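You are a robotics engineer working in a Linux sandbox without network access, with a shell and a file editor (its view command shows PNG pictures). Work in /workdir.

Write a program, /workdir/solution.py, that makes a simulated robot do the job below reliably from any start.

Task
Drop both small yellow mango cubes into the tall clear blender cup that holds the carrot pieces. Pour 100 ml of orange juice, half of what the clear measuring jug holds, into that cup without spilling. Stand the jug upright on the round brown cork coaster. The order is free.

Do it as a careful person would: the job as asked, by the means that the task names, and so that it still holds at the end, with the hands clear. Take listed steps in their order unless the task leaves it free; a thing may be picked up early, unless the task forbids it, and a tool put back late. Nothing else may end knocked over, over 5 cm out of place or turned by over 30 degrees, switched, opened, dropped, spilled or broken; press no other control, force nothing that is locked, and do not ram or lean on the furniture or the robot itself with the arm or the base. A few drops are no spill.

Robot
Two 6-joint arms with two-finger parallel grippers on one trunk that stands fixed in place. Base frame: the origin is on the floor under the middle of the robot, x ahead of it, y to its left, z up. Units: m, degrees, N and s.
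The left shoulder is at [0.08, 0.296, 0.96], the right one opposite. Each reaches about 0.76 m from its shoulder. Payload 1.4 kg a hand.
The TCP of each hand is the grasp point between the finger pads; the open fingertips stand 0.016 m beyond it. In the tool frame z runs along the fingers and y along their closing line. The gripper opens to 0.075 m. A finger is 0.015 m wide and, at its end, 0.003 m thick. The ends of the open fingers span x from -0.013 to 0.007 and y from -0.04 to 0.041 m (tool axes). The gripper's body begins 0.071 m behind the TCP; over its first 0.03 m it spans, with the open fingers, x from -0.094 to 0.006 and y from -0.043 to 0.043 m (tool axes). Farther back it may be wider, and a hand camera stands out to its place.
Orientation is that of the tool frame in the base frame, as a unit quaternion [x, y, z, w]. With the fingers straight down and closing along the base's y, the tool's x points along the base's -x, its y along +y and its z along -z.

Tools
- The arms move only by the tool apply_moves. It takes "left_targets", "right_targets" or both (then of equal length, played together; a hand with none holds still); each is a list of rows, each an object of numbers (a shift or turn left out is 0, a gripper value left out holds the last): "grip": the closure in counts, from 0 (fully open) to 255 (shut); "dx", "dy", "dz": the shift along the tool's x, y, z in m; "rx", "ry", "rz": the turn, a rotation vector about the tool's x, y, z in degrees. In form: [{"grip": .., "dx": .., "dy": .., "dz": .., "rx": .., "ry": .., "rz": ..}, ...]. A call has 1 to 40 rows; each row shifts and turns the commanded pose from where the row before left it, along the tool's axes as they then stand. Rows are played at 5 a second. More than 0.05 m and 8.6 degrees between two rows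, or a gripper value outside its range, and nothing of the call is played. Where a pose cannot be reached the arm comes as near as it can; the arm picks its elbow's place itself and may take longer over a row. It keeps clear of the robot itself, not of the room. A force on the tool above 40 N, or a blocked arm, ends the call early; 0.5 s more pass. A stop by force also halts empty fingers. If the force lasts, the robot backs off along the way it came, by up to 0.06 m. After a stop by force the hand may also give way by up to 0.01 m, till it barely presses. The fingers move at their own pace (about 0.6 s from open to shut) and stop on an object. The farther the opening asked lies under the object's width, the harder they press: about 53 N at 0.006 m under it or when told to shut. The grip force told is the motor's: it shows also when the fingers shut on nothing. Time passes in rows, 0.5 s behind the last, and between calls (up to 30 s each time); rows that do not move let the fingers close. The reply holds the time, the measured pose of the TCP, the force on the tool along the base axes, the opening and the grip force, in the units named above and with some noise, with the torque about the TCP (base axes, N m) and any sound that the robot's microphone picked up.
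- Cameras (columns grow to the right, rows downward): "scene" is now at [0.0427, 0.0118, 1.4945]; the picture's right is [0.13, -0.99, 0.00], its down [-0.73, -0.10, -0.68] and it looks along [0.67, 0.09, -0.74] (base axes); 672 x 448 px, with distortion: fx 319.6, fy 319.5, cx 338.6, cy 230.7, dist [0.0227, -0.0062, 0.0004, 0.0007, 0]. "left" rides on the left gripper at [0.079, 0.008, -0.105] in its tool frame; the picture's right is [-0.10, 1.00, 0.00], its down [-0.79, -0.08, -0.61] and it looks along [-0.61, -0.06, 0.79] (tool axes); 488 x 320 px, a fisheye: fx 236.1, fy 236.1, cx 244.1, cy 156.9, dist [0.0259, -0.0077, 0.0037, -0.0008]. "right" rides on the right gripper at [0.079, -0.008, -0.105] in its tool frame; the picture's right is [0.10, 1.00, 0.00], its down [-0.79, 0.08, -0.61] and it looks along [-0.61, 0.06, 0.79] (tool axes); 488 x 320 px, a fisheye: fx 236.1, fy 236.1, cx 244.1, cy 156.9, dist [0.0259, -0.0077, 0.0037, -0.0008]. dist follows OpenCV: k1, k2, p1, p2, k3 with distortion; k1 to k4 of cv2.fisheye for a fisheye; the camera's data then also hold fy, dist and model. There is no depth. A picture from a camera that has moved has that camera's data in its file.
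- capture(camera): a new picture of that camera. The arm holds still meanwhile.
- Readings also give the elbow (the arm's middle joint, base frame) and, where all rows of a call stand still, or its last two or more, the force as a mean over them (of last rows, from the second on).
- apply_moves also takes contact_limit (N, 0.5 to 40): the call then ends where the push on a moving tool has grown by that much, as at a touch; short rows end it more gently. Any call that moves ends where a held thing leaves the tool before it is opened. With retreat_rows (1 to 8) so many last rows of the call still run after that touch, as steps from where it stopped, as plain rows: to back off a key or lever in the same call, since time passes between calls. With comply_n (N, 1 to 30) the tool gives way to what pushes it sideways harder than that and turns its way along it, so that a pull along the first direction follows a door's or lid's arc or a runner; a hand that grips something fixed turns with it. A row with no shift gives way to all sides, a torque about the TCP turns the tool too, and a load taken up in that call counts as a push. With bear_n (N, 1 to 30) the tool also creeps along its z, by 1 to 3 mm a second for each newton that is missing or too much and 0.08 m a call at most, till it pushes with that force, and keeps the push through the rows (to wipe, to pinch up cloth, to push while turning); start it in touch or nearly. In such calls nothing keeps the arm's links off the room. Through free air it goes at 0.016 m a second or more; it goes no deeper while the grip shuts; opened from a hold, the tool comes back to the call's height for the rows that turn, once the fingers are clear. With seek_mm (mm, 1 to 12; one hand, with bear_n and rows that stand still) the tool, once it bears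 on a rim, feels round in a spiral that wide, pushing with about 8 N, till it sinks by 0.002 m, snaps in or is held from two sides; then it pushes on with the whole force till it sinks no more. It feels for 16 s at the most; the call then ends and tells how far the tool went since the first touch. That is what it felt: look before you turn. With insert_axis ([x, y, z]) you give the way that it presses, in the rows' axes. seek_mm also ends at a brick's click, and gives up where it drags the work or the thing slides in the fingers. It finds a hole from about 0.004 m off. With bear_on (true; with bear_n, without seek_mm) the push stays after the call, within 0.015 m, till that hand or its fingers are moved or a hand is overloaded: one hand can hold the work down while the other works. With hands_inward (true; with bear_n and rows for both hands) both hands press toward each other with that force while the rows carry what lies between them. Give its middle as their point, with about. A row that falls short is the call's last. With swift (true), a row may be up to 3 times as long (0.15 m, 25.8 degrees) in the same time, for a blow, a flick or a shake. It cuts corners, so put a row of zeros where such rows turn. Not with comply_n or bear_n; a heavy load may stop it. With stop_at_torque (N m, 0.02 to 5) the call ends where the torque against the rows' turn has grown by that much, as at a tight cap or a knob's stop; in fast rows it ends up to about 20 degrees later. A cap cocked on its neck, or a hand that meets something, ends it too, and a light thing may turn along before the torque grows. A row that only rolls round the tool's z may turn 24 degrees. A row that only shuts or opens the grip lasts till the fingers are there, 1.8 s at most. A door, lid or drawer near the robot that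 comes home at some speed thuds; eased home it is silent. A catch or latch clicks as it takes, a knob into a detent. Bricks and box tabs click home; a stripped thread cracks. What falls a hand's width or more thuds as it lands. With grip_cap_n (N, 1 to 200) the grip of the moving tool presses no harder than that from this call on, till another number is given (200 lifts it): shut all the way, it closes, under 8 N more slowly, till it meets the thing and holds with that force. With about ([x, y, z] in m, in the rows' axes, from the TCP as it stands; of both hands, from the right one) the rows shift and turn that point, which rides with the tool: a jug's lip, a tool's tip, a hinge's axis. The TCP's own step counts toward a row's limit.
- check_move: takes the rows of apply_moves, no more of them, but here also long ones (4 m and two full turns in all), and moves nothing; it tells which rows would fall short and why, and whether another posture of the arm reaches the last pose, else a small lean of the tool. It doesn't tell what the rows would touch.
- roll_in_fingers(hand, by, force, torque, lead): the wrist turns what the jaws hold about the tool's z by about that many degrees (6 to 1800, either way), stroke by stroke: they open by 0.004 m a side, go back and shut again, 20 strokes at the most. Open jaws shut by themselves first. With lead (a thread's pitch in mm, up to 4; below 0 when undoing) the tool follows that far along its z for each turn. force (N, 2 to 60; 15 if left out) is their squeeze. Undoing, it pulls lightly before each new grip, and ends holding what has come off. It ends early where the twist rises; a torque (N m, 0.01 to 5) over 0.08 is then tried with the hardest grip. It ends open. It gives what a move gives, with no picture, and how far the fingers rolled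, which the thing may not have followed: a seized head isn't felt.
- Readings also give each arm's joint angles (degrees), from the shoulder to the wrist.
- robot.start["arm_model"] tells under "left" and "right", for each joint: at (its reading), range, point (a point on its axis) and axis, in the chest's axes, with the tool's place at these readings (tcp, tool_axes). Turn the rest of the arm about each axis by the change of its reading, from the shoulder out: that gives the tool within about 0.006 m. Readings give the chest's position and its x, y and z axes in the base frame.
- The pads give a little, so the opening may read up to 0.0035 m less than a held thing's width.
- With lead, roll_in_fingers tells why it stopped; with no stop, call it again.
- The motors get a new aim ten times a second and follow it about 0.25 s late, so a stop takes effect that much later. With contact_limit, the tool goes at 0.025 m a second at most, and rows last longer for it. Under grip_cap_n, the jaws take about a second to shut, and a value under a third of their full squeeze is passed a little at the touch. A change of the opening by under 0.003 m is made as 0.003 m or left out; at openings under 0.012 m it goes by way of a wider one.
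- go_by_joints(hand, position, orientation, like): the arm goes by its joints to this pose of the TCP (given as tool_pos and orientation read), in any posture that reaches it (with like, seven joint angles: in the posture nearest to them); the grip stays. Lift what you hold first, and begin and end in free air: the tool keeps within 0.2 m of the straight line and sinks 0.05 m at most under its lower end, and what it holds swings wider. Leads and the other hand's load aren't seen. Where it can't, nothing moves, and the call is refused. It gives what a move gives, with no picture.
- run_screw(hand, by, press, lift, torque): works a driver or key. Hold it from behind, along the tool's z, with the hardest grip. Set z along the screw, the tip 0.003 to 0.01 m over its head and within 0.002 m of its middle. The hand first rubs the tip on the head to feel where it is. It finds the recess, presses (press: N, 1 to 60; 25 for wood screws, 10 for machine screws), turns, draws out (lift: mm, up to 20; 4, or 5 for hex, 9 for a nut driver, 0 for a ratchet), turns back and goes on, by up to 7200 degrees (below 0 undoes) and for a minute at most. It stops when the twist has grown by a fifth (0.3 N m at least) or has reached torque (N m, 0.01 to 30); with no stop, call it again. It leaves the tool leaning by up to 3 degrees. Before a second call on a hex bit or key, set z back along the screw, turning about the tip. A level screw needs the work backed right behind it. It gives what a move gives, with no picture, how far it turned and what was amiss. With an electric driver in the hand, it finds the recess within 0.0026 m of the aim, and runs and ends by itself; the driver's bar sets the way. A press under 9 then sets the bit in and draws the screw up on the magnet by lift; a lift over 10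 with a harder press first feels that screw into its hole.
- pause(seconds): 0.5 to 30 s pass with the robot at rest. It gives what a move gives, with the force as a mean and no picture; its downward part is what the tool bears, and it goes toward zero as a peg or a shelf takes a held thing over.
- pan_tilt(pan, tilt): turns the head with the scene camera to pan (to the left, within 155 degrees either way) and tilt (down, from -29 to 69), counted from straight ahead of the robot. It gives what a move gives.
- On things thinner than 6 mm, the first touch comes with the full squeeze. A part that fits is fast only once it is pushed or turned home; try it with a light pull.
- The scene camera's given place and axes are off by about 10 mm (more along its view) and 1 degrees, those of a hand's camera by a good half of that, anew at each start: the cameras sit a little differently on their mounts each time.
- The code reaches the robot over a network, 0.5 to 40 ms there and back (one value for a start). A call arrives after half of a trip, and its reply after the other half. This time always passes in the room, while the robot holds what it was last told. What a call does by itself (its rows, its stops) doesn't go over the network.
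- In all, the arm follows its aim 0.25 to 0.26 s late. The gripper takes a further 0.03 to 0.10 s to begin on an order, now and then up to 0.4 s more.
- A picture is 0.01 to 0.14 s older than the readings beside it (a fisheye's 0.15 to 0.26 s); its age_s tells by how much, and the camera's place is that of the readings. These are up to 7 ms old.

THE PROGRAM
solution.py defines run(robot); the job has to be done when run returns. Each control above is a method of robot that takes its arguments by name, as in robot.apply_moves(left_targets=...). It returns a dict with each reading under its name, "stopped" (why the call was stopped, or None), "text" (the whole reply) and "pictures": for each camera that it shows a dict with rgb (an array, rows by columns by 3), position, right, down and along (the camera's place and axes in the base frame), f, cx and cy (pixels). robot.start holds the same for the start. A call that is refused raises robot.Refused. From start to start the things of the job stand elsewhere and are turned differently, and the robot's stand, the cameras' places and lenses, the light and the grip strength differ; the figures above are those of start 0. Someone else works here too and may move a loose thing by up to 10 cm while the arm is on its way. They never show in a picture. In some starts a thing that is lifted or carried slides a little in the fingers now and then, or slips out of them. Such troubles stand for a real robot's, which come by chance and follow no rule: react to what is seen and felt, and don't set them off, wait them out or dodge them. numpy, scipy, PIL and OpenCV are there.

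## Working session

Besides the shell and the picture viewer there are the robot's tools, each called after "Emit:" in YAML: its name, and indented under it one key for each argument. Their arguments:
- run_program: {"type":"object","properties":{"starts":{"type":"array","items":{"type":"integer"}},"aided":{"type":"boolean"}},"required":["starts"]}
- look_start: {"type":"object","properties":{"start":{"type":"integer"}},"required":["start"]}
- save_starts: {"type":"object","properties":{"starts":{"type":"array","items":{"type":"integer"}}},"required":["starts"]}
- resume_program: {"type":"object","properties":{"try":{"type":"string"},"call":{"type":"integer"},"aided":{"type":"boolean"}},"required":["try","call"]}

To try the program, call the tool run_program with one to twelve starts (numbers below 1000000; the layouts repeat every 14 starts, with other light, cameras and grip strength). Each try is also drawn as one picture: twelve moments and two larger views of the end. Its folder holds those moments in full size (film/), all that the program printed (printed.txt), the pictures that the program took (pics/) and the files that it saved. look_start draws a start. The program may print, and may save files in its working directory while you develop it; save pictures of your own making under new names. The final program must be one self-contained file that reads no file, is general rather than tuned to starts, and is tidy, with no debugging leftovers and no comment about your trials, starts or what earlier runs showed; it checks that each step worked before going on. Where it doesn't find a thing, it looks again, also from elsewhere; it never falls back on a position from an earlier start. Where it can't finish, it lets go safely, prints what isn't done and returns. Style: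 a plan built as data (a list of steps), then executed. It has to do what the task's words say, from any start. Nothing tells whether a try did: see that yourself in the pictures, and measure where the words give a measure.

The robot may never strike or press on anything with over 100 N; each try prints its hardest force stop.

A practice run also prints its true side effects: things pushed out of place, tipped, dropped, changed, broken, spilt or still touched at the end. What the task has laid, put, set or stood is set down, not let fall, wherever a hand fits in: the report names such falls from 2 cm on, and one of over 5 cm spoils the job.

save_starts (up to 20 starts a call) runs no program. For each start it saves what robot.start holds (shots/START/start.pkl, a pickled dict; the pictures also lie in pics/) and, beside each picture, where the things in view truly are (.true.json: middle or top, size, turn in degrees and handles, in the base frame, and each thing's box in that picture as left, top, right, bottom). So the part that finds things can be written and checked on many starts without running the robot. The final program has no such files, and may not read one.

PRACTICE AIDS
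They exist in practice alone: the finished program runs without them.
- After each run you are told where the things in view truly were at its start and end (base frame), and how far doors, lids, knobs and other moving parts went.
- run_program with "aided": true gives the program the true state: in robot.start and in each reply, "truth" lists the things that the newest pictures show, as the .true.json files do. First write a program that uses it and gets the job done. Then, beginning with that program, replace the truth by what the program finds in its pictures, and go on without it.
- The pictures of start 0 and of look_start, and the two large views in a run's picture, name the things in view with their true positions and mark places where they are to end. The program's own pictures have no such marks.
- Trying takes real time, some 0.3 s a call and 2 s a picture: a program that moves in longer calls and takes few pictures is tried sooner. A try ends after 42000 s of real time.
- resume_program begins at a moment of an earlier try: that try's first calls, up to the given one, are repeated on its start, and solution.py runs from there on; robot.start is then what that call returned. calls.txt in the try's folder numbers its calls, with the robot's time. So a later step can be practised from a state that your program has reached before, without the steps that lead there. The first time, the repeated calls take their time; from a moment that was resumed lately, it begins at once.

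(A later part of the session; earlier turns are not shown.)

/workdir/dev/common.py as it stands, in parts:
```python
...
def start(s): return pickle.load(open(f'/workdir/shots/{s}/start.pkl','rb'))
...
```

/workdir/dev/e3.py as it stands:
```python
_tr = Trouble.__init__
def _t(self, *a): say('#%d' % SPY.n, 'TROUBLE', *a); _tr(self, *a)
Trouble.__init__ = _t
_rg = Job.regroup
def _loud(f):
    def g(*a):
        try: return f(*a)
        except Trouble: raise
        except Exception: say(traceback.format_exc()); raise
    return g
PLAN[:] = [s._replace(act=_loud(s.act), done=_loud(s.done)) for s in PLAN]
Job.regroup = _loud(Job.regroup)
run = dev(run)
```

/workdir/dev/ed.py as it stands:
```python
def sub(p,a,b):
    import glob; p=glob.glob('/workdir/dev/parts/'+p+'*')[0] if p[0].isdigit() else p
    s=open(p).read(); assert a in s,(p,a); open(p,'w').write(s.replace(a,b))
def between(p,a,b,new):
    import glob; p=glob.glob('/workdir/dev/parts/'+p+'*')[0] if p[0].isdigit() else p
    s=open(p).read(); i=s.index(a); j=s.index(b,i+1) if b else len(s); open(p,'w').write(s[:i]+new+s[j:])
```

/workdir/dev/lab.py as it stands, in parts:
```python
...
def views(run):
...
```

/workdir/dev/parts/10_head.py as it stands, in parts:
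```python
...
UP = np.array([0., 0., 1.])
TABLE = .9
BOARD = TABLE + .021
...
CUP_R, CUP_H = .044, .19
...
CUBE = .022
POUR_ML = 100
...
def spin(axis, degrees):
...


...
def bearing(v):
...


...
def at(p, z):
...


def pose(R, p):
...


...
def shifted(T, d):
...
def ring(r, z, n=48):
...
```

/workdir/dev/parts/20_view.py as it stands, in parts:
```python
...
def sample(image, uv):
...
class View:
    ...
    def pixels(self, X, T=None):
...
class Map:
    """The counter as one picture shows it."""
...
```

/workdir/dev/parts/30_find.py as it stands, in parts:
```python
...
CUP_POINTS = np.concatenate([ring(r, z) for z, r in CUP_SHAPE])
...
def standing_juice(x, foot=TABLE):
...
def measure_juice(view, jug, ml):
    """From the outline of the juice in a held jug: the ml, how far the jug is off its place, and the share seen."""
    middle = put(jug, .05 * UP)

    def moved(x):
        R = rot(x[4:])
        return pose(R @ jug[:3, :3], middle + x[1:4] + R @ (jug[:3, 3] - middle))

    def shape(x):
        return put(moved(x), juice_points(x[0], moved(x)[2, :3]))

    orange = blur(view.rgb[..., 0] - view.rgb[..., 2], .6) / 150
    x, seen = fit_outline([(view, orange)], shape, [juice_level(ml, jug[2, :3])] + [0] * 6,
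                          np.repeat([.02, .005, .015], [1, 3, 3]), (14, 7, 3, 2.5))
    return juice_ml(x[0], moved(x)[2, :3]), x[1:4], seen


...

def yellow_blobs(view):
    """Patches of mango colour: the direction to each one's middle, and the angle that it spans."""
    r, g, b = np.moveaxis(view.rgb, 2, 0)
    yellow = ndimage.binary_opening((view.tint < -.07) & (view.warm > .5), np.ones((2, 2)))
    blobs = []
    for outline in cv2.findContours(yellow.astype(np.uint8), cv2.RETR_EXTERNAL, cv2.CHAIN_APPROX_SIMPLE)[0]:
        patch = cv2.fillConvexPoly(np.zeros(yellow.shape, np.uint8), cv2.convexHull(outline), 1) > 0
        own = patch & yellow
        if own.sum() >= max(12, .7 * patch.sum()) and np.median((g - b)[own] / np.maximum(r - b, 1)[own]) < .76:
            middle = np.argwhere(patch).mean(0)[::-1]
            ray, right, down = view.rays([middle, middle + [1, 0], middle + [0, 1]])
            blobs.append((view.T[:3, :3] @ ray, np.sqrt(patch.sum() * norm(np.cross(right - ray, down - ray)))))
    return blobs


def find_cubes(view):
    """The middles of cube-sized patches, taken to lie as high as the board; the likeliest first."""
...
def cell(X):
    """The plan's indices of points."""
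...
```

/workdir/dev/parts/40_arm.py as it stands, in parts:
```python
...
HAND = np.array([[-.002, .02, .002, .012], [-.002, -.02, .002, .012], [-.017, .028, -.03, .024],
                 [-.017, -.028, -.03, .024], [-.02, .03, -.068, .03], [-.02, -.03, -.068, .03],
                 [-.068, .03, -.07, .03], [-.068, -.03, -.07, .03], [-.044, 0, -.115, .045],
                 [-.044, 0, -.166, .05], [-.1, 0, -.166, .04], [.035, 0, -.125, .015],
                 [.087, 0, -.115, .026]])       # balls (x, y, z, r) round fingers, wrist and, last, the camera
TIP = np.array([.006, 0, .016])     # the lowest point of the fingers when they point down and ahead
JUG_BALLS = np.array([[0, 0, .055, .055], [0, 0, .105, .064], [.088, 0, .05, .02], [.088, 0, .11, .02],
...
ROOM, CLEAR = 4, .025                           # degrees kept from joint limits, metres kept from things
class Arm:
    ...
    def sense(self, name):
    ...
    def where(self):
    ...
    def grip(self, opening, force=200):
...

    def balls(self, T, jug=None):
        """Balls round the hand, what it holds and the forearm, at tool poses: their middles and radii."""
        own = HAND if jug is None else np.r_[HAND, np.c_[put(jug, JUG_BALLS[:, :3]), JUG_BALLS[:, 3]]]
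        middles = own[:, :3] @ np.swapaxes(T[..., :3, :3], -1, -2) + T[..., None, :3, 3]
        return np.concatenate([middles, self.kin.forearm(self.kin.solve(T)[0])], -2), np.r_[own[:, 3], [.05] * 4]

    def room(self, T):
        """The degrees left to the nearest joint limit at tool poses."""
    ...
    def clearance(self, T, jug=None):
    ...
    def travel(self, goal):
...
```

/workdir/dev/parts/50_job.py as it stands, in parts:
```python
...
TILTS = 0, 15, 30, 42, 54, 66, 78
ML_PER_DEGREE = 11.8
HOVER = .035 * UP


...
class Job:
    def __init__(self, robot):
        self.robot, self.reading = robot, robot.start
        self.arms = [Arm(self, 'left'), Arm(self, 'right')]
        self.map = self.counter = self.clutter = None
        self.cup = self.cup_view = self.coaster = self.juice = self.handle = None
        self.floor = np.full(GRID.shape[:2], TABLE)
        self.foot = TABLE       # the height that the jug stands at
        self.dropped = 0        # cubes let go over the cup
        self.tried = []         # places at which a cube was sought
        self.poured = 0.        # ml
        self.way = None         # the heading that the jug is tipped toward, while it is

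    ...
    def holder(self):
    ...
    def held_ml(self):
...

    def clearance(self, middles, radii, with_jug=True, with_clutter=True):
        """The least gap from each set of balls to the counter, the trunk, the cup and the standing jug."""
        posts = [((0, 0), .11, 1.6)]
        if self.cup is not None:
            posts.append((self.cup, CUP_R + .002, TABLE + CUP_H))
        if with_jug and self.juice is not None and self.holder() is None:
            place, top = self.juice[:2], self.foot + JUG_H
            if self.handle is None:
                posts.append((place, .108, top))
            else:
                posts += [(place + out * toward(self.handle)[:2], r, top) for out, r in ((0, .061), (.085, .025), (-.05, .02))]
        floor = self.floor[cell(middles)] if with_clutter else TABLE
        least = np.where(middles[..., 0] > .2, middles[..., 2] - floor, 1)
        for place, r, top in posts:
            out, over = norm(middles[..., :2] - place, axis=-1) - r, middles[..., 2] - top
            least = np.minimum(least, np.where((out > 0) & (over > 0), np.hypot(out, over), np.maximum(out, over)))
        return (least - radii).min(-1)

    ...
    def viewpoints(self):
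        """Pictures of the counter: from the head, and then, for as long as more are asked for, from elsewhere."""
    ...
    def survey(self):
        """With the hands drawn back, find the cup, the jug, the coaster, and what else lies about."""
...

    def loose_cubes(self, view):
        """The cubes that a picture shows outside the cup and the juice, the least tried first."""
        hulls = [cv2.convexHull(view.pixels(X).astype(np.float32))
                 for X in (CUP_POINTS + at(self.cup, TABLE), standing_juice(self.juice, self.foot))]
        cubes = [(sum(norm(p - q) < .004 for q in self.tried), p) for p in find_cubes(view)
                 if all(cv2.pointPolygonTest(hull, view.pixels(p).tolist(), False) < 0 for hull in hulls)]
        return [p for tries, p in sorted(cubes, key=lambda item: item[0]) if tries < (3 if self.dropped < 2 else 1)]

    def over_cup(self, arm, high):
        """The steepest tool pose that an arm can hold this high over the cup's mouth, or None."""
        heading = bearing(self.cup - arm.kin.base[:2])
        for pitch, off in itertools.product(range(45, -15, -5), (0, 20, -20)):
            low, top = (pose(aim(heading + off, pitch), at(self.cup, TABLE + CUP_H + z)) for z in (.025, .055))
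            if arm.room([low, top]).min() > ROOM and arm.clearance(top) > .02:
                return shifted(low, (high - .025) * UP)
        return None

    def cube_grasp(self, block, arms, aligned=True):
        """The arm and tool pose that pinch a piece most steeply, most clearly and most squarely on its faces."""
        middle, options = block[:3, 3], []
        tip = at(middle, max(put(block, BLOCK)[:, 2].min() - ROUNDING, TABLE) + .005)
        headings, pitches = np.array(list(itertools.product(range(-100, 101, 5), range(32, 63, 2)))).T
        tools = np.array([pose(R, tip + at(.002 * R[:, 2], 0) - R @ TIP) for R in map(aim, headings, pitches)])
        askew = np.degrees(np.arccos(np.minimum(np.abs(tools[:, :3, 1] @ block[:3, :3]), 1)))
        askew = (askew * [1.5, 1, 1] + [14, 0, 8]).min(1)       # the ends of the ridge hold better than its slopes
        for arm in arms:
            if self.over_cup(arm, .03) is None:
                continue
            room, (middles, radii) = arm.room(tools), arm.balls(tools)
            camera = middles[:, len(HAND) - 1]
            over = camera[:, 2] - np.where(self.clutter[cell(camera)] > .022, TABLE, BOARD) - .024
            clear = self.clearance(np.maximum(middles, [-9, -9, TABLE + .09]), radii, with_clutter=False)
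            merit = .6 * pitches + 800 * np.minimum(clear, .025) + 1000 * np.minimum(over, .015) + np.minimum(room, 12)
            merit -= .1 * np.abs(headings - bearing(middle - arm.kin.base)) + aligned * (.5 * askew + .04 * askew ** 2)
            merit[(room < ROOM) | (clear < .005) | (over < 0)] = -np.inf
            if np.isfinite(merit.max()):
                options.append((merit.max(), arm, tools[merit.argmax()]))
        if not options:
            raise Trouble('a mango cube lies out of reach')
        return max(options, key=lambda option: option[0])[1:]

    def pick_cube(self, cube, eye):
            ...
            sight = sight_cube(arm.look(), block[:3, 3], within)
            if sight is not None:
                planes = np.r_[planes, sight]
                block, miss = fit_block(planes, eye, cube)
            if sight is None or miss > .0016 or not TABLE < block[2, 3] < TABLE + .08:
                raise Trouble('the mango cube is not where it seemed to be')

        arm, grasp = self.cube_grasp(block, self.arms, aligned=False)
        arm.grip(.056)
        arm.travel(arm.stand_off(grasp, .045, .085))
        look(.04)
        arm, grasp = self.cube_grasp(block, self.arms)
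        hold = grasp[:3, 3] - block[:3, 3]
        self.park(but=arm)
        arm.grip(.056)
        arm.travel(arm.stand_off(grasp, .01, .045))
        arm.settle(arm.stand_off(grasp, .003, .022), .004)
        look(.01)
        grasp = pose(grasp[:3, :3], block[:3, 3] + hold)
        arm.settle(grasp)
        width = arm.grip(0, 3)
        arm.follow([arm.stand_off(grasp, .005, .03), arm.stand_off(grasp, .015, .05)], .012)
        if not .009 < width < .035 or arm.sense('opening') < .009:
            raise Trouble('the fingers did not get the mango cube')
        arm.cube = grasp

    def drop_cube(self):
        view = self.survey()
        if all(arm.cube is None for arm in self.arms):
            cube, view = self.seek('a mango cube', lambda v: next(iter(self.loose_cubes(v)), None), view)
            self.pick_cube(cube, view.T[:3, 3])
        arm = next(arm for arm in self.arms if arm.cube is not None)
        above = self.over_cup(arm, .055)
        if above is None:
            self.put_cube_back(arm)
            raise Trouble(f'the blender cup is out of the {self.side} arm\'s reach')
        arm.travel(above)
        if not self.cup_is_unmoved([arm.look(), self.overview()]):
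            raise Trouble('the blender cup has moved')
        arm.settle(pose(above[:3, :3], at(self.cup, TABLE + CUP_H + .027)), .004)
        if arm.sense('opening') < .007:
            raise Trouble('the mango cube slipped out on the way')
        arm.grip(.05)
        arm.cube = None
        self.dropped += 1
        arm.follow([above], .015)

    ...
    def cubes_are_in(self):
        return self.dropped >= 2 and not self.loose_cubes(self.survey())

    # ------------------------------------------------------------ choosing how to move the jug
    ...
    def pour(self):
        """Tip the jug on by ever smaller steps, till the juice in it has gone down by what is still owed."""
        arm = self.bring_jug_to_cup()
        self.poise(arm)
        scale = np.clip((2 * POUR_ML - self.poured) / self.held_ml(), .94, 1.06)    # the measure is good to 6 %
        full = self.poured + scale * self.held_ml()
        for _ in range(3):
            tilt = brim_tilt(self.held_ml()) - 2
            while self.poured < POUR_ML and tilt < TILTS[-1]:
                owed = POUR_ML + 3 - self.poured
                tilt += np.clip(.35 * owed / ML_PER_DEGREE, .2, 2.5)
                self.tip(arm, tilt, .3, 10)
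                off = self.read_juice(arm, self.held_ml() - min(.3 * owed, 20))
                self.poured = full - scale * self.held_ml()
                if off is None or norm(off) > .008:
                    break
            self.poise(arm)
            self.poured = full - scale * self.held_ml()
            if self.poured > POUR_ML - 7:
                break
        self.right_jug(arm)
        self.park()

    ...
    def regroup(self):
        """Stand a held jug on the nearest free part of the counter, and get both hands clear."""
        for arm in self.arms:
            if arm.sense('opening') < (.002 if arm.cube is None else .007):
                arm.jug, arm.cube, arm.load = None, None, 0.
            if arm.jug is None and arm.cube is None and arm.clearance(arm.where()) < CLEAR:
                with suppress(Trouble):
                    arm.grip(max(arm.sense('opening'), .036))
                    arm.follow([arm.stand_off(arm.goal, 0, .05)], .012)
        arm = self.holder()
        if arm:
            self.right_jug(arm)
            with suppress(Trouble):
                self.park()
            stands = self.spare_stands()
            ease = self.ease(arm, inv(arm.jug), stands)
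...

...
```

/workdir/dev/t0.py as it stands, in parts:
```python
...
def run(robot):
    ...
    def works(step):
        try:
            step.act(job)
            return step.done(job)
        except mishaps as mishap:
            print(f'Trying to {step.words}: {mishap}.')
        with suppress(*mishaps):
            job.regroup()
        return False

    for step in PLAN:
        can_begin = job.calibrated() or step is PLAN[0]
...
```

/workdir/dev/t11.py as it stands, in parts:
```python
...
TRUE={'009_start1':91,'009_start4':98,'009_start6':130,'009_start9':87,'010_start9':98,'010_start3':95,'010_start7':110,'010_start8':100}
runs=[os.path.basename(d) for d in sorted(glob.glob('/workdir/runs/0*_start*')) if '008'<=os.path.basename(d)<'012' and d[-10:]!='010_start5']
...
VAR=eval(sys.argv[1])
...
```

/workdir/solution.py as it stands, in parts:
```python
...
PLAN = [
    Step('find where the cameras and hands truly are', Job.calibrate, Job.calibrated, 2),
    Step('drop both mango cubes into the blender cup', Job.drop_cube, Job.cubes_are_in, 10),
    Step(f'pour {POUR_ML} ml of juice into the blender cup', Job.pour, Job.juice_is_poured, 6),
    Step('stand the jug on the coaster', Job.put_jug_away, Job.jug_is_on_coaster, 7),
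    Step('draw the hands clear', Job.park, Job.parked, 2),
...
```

```bash
cd /workdir/dev; cat > t12.py <<'E'
import sys; sys.argv=[0,"[(.005,.004,80,R,0),(.005,.008,80,R,0),(.005,.015,80,R,0),(.005,.03,80,R,0),(.003,.008,160,R,0)]"]
from t11 import *
if __name__=='__main__':
    with Pool(4) as p: res=p.map(job,runs)
    for k,var in enumerate(VAR):
        F=np.array([np.mean(r[0][k][0][:2]) for r in res])
        E=np.array([np.mean([m for m,t in zip(r[0][k][1],r[2]) if t<r[2][0]-3][:2]) for r in res])
        B=np.array([r[0][k][1][0] for r in res])
        i=[n for n,run in enumerate(runs) if run in TRUE];T=np.array([TRUE[runs[n]] for n in i])
        e=(200*(1-E/F))[i]-T;b=(200*(1-B/F))[i]-T
        print(var,'poise err',e,'%.1f±%.1f'%(e.mean(),e.std()),'brim',b,'%.1f±%.1f'%(b.mean(),b.std()),'\n   B-E',B-E,'%.1f±%.1f'%((B-E).mean(),(B-E).std()),'\n   poured',200*(1-E/F))
E
python t12.py
```

```text
(0.005, 0.004, 80, (14, 7, 3, 2.5), 0) poise err [ 5.2  1.2  4.6  8.3  4.5 11.9  8.8 -3.1] 5.2±4.4 brim [17.3 20.2  1.  12.4  4.  -0.5  1.  13.5] 8.6±7.6 
   B-E [  7.9  -8.8  -8.  -12.8 -18.6   3.5  -4.3   0.5  12.7   7.9 -16.7 -12.9   1.5 -14.1 -14.3   3.  -11.1] -5.0±9.5 
   poured [ 99.1  89.5  98.5  96.2  99.2 134.6  95.3  99.5 121.9 108.8  94.9  95.8 104.6  96.4  93.3 108.   89. ]
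(0.005, 0.008, 80, (14, 7, 3, 2.5), 0) poise err [ 4.8  2.1  4.5 10.   5.5 10.4  7.6 -2.7] 5.3±4.0 brim [11.8 12.6  1.6 10.   6.2 -1.8  1.4 -0.6] 5.1±5.4 
   B-E [  6.5  -7.7  -7.4  -7.5 -10.2   2.8  -0.1  -0.8  12.5   6.3  -2.1 -12.5   0.7 -13.1 -14.4   3.5 -10.8] -3.2±7.7 
   poured [100.3  89.8  96.7  95.8 100.1 134.5  97.  100.5 120.4 107.6  95.3  96.9 105.7  96.7  93.3 107.4  88.6]
(0.005, 0.015, 80, (14, 7, 3, 2.5), 0) poise err [ 4.2  4.   6.9 14.   5.9  8.7  8.  -0.8] 6.4±4.0 brim [ 9.6 15.5  2.8 15.   6.4 -4.2  2.9 -5.1] 5.4±7.3 
   B-E [  5.   -6.   -2.2  -5.8 -11.3   4.1  -1.1  -0.6  13.    5.1   4.3 -13.6   0.5  -2.8 -15.9   5.3 -10.9] -1.9±7.6 
   poured [100.3  89.3  97.3  95.2 102.  136.9 101.  100.9 118.7 108.   97.2  95.8 105.8  96.9  91.9 107.3  88.6]
(0.005, 0.03, 80, (14, 7, 3, 2.5), 0) poise err [ 4.4  4.9  5.8 17.3  6.1  6.9  9.2  0.4] 6.9±4.6 brim [ 8.1 14.1  4.3 19.1  9.5 -9.9  5.6  0.2] 6.4±8.2 
   B-E [  5.6  -6.2  -0.6  -4.   -9.4   1.6  -2.1  -3.6  16.7   3.6   0.2  -7.2   0.9  -4.1 -12.7   7.   -7.6] -1.3±6.8 
   poured [ 99.9  87.4 101.5  95.4 102.9 135.8 104.3 101.1 116.9 109.2  98.4  94.9 104.9  98.3  93.2 106.7  89.1]
(0.003, 0.008, 160, (14, 7, 3, 2.5), 0) poise err [ 5.3  3.1  4.1 11.3  5.   8.6  9.  -1.8] 5.6±3.8 brim [ 6.8 11.4  0.9 11.9  6.4 -4.7  2.3 -0.6] 4.3±5.5 
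   B-E [  6.7  -4.3  -3.1  -1.6  -8.2   3.1  -0.6  -1.5  13.4   6.7  -1.1  -9.8   2.   -6.7 -11.1   5.3  -8.9] -1.2±6.6 
   poured [100.7  86.9  96.3  96.3 101.1 134.1  98.3 100.  118.6 109.   96.2  96.9 103.9  97.2  94.8 107.2  88.4]
```

```bash
cd /workdir/dev; python - <<'E'
from ed import *
sub('30',"np.repeat([.02, .005, .015], [1, 3, 3])","np.repeat([.02, .004, .008], [1, 3, 3])")
sub('50',"""        scale = np.clip((2 * POUR_ML - self.poured) / self.held_ml(), .94, 1.06)    # the measure is good to 6 %
""","""        scale = GAUGE * np.clip((2 * POUR_ML - self.poured) / self.held_ml(), .93, 1.07)    # it held about twice the dose
""")
sub('50',"ML_PER_DEGREE = 11.8\n","ML_PER_DEGREE = 11.8\nGAUGE = .96             # ml that leave the jug for each ml by which the juice's outline shrinks\n")
# finer hand model
sub('40',"TIP = np.array(","""PINCH = .046                        # the opening with which the fingers come down round a mango cube
EDGES = [np.linspace(a, b, 8) for y in (PINCH / 2, CUBE / 2) for a, b in (
    ([.003, y, .016], [.0065, y + .028, -.062]), ([0, y, .012], [-.083, y, -.071]),
    ([-.094, 0, -.071], [-.094, .043, -.071]), ([-.094, .043, -.071], [.0065, y + .028, -.062]))]
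SLIM_HAND = np.r_[[[x, side * y, z, 0] for x, y, z in np.concatenate(EDGES) for side in (1, -1)],
                  HAND[8:] + [0, 0, 0, .008]]   # the same, with the very edges of the fingers and the gripper's body
TIP = np.array(""")
sub('40','def balls(self, T, jug=None):','def balls(self, T, jug=None, hand=HAND):')
sub('40','own = HAND if jug is None else np.r_[HAND, ','own = hand if jug is None else np.r_[hand, ')
sub('50',"            posts.append((self.cup, CUP_R + .002, TABLE + CUP_H))\n",
"""            r = np.interp(middles[..., 2] + radii - TABLE, [0, .06, .15, .17], [.028, .041, .043, CUP_R + .002])
            posts.append((self.cup, r, TABLE + CUP_H))
""")
sub('50',"""arm.room(tools), arm.balls(tools)
            camera = middles[:, len(HAND) - 1]
""","""arm.room(tools), arm.balls(tools, hand=SLIM_HAND)
            camera = middles[:, len(SLIM_HAND) - 1]
""")
sub('50',"""            clear = self.clearance(np.maximum(middles, [-9, -9, TABLE + .09]), radii, with_clutter=False)
            merit = .6 * pitches + 800 * np.minimum(clear, .025) + 1000 * np.minimum(over, .015) + np.minimum(room, 12)
""","""            clear = self.clearance(middles, radii, with_counter=False)
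            merit = .6 * pitches + 1000 * np.minimum(over, .015) + np.minimum(room, 12)
            merit += np.interp(clear, [-.003, .008, .02, .04], [-90, -35, -15, 0])
""")
sub('50',"(clear < .005) | (over < 0)","(clear < -.003) | (over < 0)")
sub('50',"with_jug=True, with_clutter=True):","with_jug=True, with_counter=True):")
sub('50',"""        floor = self.floor[cell(middles)] if with_clutter else TABLE
        least = np.where(middles[..., 0] > .2, middles[..., 2] - floor, 1)
""","""        least = np.where(with_counter & (middles[..., 0] > .2), middles[..., 2] - self.floor[cell(middles)], 1)
""")
sub('50',"arm.grip(.056)","arm.grip(PINCH)")
sub('50',"arm.grip(0, 3)","arm.grip(0, 4)")
sub('50',"        arm.grip(.05)\n","        arm.grip(PINCH)\n")
E
grep -n "with_clutter" parts/*.py
```

```text
(no output)
```

```bash
cd /workdir/dev; python - <<'E'
from ed import *
sub('30','''def yellow_blobs(view):''','''def mango_coloured(view):
    return ndimage.binary_opening((view.tint < -.07) & (view.warm > .5), np.ones((2, 2)))


def yellow_blobs(view):''')
sub('30',"""    yellow = ndimage.binary_opening((view.tint < -.07) & (view.warm > .5), np.ones((2, 2)))
    blobs = []
""","""    yellow, blobs = mango_coloured(view), []
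""")
between('50','    def loose_cubes(self, view):','    def over_cup','''    def is_other_fruit(self, place):
        """Whether the map's picture shows both cubes elsewhere, and something yellow at this place all the same."""
        first = self.map.view
        around = first.pixels(np.r_[ring(.01, 0), ring(.025, 0)] + place)
        elsewhere = sum(norm(place - p) > .03 for p in find_cubes(first))
        return elsewhere >= 2 and sample(mango_coloured(first).astype(np.float32), around).mean() > .05

    def loose_cubes(self, view):
        """The cubes that a picture shows outside the cup and the juice, the least tried first."""
        hulls = [cv2.convexHull(view.pixels(X).astype(np.float32))
                 for X in (CUP_POINTS + at(self.cup, TABLE), standing_juice(self.juice, self.foot))]
        cubes = [(sum(norm(p - q) < .004 for q in self.tried), p) for p in find_cubes(view)
                 if all(cv2.pointPolygonTest(hull, view.pixels(p).tolist(), False) < 0 for hull in hulls)
                 and not (view.fisheye and self.is_other_fruit(p))]
        patience = 3 if self.dropped < 2 or self.slipped else 1
        return [p for tries, p in sorted(cubes, key=lambda item: item[0]) if tries < patience]

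''')
sub('50',"""        self.tried = [] ""","""        self.slipped = False    # whether a cube has left the fingers by itself
        self.tried = [] """)
sub('50',"""        arm.travel(above)
""","""        beside = shifted(above, [-.06, .09 * np.sign(arm.cube[1, 3] - self.cup[1]), 0])     # over bare counter
        if arm.room(beside) > ROOM and arm.clearance(beside) > CLEAR:
            arm.travel(beside)
        arm.travel(above)
""")
sub('50',"""        return self.dropped >= 2 and not self.loose_cubes(self.survey())
""","""        if self.dropped < 2 or any(arm.cube is not None for arm in self.arms):
            return False
        return not any(map(self.loose_cubes, itertools.chain([self.survey()], self.viewpoints() if self.slipped else [])))
""")
sub('50',"""            if arm.sense('opening') < (.002 if arm.cube is None else .007):
                arm.jug, arm.cube, arm.load = None, None, 0.
""","""            if arm.cube is not None and arm.sense('opening') < .007:
                arm.cube, self.slipped = None, True
                self.dropped += int(norm(arm.where()[:2, 3] - self.cup) < CUP_R)
            if arm.sense('opening') < .002:
                arm.jug, arm.load = None, 0.
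""")
sub('50',"""        self.survey()
        return self.coaster is not None and norm(""","""        if self.holder():
            return False
        self.survey()
        return self.coaster is not None and norm(""")
sub('60',"""            step.act(job)
            return step.done(job)
        except mishaps as mishap:
            print(f'Trying to {step.words}: {mishap}.')
        with suppress(*mishaps):
            job.regroup()
        return False
""","""            step.act(job)
        except mishaps as mishap:
            print(f'Trying to {step.words}: {mishap}.')
            with suppress(*mishaps):
                job.regroup()
        with suppress(*mishaps):
            return step.done(job)
        return False
""")
E
cat > t13.py <<'E'
from lab import *
from multiprocessing import Pool
cv2.setNumThreads(1)
def mk(run,s):
    V=views(run);v=[x for x in V if x.tag=='survey'][0]
    class R: start=globals()['start'](s)
    j=Job(R);j.map=Map(v);j.overview=lambda:v;j.park=lambda but=None:None;j.counter=v.counter
    for a in j.arms: a.where=lambda a=a:a.home
    j.survey();return j,V
j,V=mk('011_start13',13)
def f(p):
    on=j.clutter[cell(np.array(p))]==0 and p[0]>.62
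    try:
        a,g=j.cube_grasp(pose(spin(UP,10),at(p,(BOARD if on else TABLE)+.0102)),j.arms)
        return '%s%4.0f/%2.0f'%(a.side[0].upper() if on else a.side[0],bearing(g[:3,2]),min(99,1e3*j.clearance(*a.balls(g,hand=SLIM_HAND),with_counter=False)))
    except Trouble: return '   --   '
if __name__=='__main__':
    print(j.cup)
    for v in V:
        if 44<v.call<104 and v.tag=='': print(v.call,[(p[:2]*1e3).round().tolist()+[bool(j.is_other_fruit(p))] for p in find_cubes(v)])
    Y=np.arange(.06,-.17,-.022)
    print('     ',*['%8.3f'%y for y in Y])
    with Pool(4) as P:
        for x in np.arange(.68,.45,-.021): print('%.3f'%x,*P.map(f,[(x,y) for y in Y]))
E
time python t13.py
```

```text
[0.6 0. ]
50 [[557.0, -44.0, False]]
51 [[795.0, -125.0, True]]
53 [[557.0, -44.0, False]]
54 []
56 []
58 [[533.0, -90.0, False]]
64 [[557.0, -44.0, False]]
65 []
67 [[727.0, -227.0, True]]
78 [[557.0, -44.0, False]]
79 []
81 [[720.0, -222.0, True]]
92 [[558.0, -44.0, False]]
93 []
95 []
97 [[533.0, -89.0, False], [745.0, -208.0, True]]
         0.060    0.038    0.016   -0.006   -0.028   -0.050   -0.072   -0.094   -0.116   -0.138   -0.160
0.680    --       --       --       --    R  50/ 7 r  30/-2 r  25/12 R  15/20 R  15/41 R  10/55 R  10/76
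0.659    --       --       --       --    R  60/-2 r  45/ 6 r  30/ 9 R  20/21 R  15/37 R  10/52 R  10/74
0.638    --       --       --       --       --       --    r  35/ 8 r  20/17 R  10/29 R  10/50 R  10/72
0.617    --       --       --       --       --       --    r  25/-3 r  20/17 r  10/26 r  10/47 r  10/69
0.596    --       --       --       --       --    r  75/ 5 r  80/29 r  10/11 r  10/24 r  10/45 r  10/67
0.575    --       --       --       --       --    r  85/11 r  35/ 7 r  10/ 8 r  10/30 r  10/46 r  10/68
0.554    --       --       --       --    r  40/-3 r  30/ 6 r  20/11 r  10/16 r  10/27 r  10/49 r  10/71
0.533 l   0/ 6 l  -5/ 7 l   0/ 4 r  10/ 5 r  10/ 9 r  20/19 r  15/20 r  10/27 r  10/39 r  10/48 r  10/70
0.512 r  10/11 r   5/17 r  10/17 r  10/21 r  10/20 r  10/24 r  10/30 r  10/38 r  10/41 r  10/52 r  10/73
0.491 r  10/21 r  10/30 r  10/33 r  10/37 r  10/41 r  10/40 r  10/41 r  10/39 r  10/41 r  10/60 r  10/79
0.470 r  10/32 r  10/41 r  10/40 r  10/39 r  10/39 r  10/43 r  10/39 r  10/40 r  10/54 r  10/71 r  10/89
real	0m10.560s
user	0m12.298s
sys	0m0.666s
```

```bash
cd /workdir/dev; python - <<'E'
from common import *
st=start(13)
print(list(st))
am={s:{k:np.array(v).tolist() for k,v in m.items()} for s,m in st['arm_model'].items()}
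open('resume.py','w').write('''
_run = run
def run(robot):
    r = robot.apply_moves(left_targets=[{'grip': 0}] * 2, right_targets=[{'grip': 0}] * 6)
    pics = {s: robot.capture(camera=s)['pictures'][s] for s in ('left', 'right')}
    robot.start = {'arm_model': %r, **robot.start, **r, 'pictures': pics}
    _run(robot)
''' % am)
open('onlycubes.py','w').write('\ndel PLAN[2:4]\n')
open('one.py','w').write('''
_ji = Job.__init__
def _j(self, r): _ji(self, r); self.dropped = 1; self.slipped = True
Job.__init__ = _j
''')
E
cat parts/*.py hooks.py e3.py onlycubes.py one.py resume.py > ../solution.py; python -m py_compile ../solution.py
```

```text
['stopped', 'text', 'clock', 'left_tool_pos', 'left_orientation', 'left_force', 'left_wrist_torque', 'left_opening', 'left_finger_force', 'left_joint angles', 'left_elbow', 'right_tool_pos', 'right_orientation', 'right_force', 'right_wrist_torque', 'right_opening', 'right_finger_force', 'right_joint angles', 'right_elbow', 'chest position', 'chest axes', 'head pan, tilt', 'pictures', 'arm_model']
```

Emit:
resume_program:
  try: "011_start13"
  call: 45
  aided: true

```text
start 13: the program crashed; ended at 75 s after 1 calls; force stops 0; side effects: none; picture: runs/012_start13/film.png
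truly, at the start (base frame, m): mango piece middle [0.673, -0.261, 0.933], turned -83.0 degrees; blender cup middle [0.58, -0.001, 0.995], turned -90.0 degrees; mango piece middle [0.734, -0.292, 0.932], turned 176.0 degrees; measuring jug middle [0.562, 0.225, 0.972], turned 79.0 degrees; coaster middle [0.521, -0.199, 0.903], turned -78.0 degrees; top island utensil unit drawer middle [0.602, 0.33, 0.78], slid to 0.0 (shut 0.0, open 0.475); second island utensil unit drawer middle [0.602, 0.33, 0.636], slid to 0.0 (shut 0.0, open 0.475); right island crockery cupboard door middle [0.404, -0.369, 0.511], turned to 0.0 degrees (shut 0.0, open 108.0); carrot piece middle [0.571, 0.004, 0.938], turned -39.0 degrees; carrot piece middle [0.572, -0.001, 0.915], turned 5.0 degrees; carrot piece middle [0.573, -0.007, 0.961], turned -5.0 degrees; carrot piece middle [0.573, -0.014, 0.985], turned 64.0 degrees; carrot piece middle [0.592, -0.016, 0.941], turned 12.0 degrees; carrot piece middle [0.594, 0.003, 0.914], turned 5.0 degrees; carrot piece middle [0.598, 0.01, 0.964], turned 22.0 degrees
truly, at the end (base frame, m): mango piece middle [0.573, -0.047, 0.91], turned 93.0 degrees; blender cup middle [0.58, -0.001, 0.995], turned -90.0 degrees; mango piece middle [0.578, 0.027, 0.968], turned 157.0 degrees; measuring jug middle [0.562, 0.225, 0.972], turned 79.0 degrees; coaster middle [0.521, -0.199, 0.903], turned -78.0 degrees
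truly, parts that move: top island utensil unit drawer slides from 0 (shut) to 475 (open) mm: 0 at the start, 0 to 0 on the way, 0 at the end; second island utensil unit drawer slides from 0 (shut) to 475 (open) mm: 0 at the start, 0 to 0 on the way, 0 at the end; right island crockery cupboard door turns from 0 (shut) to 108 (open) degrees: 0 at the start, 0 to 0 on the way, 0 at the end
Traceback (most recent call last):
  File "solution.py", line 1635, in run
    r = robot.apply_moves(left_targets=[{'grip': 0}] * 2, right_targets=[{'grip': 0}] * 6)
Refused: give rows for one hand, or as many for the one as for the other
```

```bash
cd /workdir/dev; sed -i "s/\[{'grip': 0}\] \* 2/[{'grip': 0}] * 6/" resume.py; cat parts/*.py hooks.py e3.py onlycubes.py one.py resume.py > ../solution.py
```

```text
(no output)
```

Emit:
resume_program:
  try: "011_start13"
  call: 45
  aided: true

```text
start 13: the program ran to its end; ended at 178 s after 77 calls; force stops 0; side effects: none; picture: runs/013_start13/film.png
truly, at the start (base frame, m): mango piece middle [0.673, -0.261, 0.933], turned -83.0 degrees; blender cup middle [0.58, -0.001, 0.995], turned -90.0 degrees; mango piece middle [0.734, -0.292, 0.932], turned 176.0 degrees; measuring jug middle [0.562, 0.225, 0.972], turned 79.0 degrees; coaster middle [0.521, -0.199, 0.903], turned -78.0 degrees; top island utensil unit drawer middle [0.602, 0.33, 0.78], slid to 0.0 (shut 0.0, open 0.475); second island utensil unit drawer middle [0.602, 0.33, 0.636], slid to 0.0 (shut 0.0, open 0.475); right island crockery cupboard door middle [0.404, -0.369, 0.511], turned to 0.0 degrees (shut 0.0, open 108.0); carrot piece middle [0.571, 0.004, 0.938], turned -39.0 degrees; carrot piece middle [0.572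, -0.001, 0.915], turned 5.0 degrees; carrot piece middle [0.573, -0.007, 0.961], turned -5.0 degrees; carrot piece middle [0.573, -0.014, 0.985], turned 64.0 degrees; carrot piece middle [0.592, -0.016, 0.941], turned 12.0 degrees; carrot piece middle [0.594, 0.003, 0.914], turned 5.0 degrees; carrot piece middle [0.598, 0.01, 0.964], turned 22.0 degrees
truly, at the end (base frame, m): mango piece middle [0.593, 0.023, 0.984], turned 10.0 degrees; blender cup middle [0.58, 0.001, 0.995], turned -91.0 degrees; mango piece middle [0.578, 0.028, 0.968], turned 156.0 degrees; measuring jug middle [0.562, 0.225, 0.972], turned 79.0 degrees; coaster middle [0.521, -0.199, 0.903], turned -78.0 degrees
truly, parts that move: top island utensil unit drawer slides from 0 (shut) to 475 (open) mm: 0 at the start, 0 to 0 on the way, 0 at the end; second island utensil unit drawer slides from 0 (shut) to 475 (open) mm: 0 at the start, 0 to 0 on the way, 0 at the end; right island crockery cupboard door turns from 0 (shut) to 108 (open) degrees: 0 at the start, 0 to 0 on the way, 0 at the end
Trying to drop both mango cubes into the blender cup: a mango cube lies out of reach.
Trying to drop both mango cubes into the blender cup: the mango cube is not where it seemed to be.
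Cubes dropped: 2. Juice poured, as seen in the jug: 0 ml.
```

```bash
cd /workdir; cut -c1-170 runs/013_start13/out.txt
```

```text
#13 survey  cup [580.3   5. ] juice [555.6 217.6  33.5] coaster [ 518.4 -194.1] cubes [558.1 -42.5]
#13 cube_grasp right heading 65 pitch 36 tip z 926.8
#16 fit_block  [573.1 -43.4 917.2] yaw 170 tilt 0 miss 0.96 TRUE [573. -47. 910.] 93.0 94
#16 cube_grasp right heading 80 pitch 38 tip z 912.0
#20 fit_block  [572.5 -42.6 911.2] yaw 95 tilt 96 miss 0.91 TRUE [573. -47. 910.] 93.0 94
#24 grip right 0 4 -> 0.0222 6.4 [ 0.4  1.2  2.6 -0.1 -0.3  0.2]
#29 cup_is_unmoved  True [579.7   6. ] [-4.3 -2. ] 0.19 [-0.3  1. ] 0.59
  #33 None ['heard: thud']
#36 survey  cup [580.2   5.9] juice [555.6 217.4  33.5] coaster [ 518.3 -194.1] cubes
#39 survey  cup [580.2   5.8] juice [555.6 217.5  33.4] coaster [ 518.4 -194.1] cubes
#41 TROUBLE a mango cube lies out of reach
#42 survey  cup [580.2   5.6] juice [555.6 217.5  33.4] coaster [ 518.4 -194.1] cubes
#45 survey  cup [579.9   5.8] juice [555.7 217.6  33.4] coaster [ 518.4 -194.1] cubes
#50 cube_grasp right heading 5 pitch 36 tip z 926.8
#52 fit_block  [ 715.4 -210.6  937.5] yaw 45 tilt 112 miss 0.77 TRUE [593.  23. 984.] 10.0 143
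#52 cube_grasp right heading 35 pitch 32 tip z 934.4
#56 place  right False 
#56 fit_block  [ 717.9 -211.4  939. ] yaw 55 tilt 0 miss 2.40 TRUE [593.  23. 984.] 10.0 143
#56 TROUBLE the mango cube is not where it seemed to be
#59 survey  cup [580.2   6. ] juice [555.6 217.6  33.5] coaster [ 518.3 -194. ] cubes
#65 place  right 388 [-2.3 -1.7 -5.8  0.2 -0.1  0.6]
```

```bash
cd /workdir/dev; python - <<'E'
from ed import *
sub('50','''        """Whether the map's picture shows both cubes elsewhere, and something yellow at this place all the same."""''',
'''        """Whether the map's picture shows something yellow at this place, though both cubes were elsewhere."""''')
sub('50',"elsewhere = sum(norm(place - p) > .03 for p in find_cubes(first))","elsewhere = max(self.dropped, sum(norm(place - p) > .03 for p in find_cubes(first)))")
E
cat parts/*.py hooks.py e3.py > ../solution.py; python -m py_compile ../solution.py
```

```text
(no output)
```

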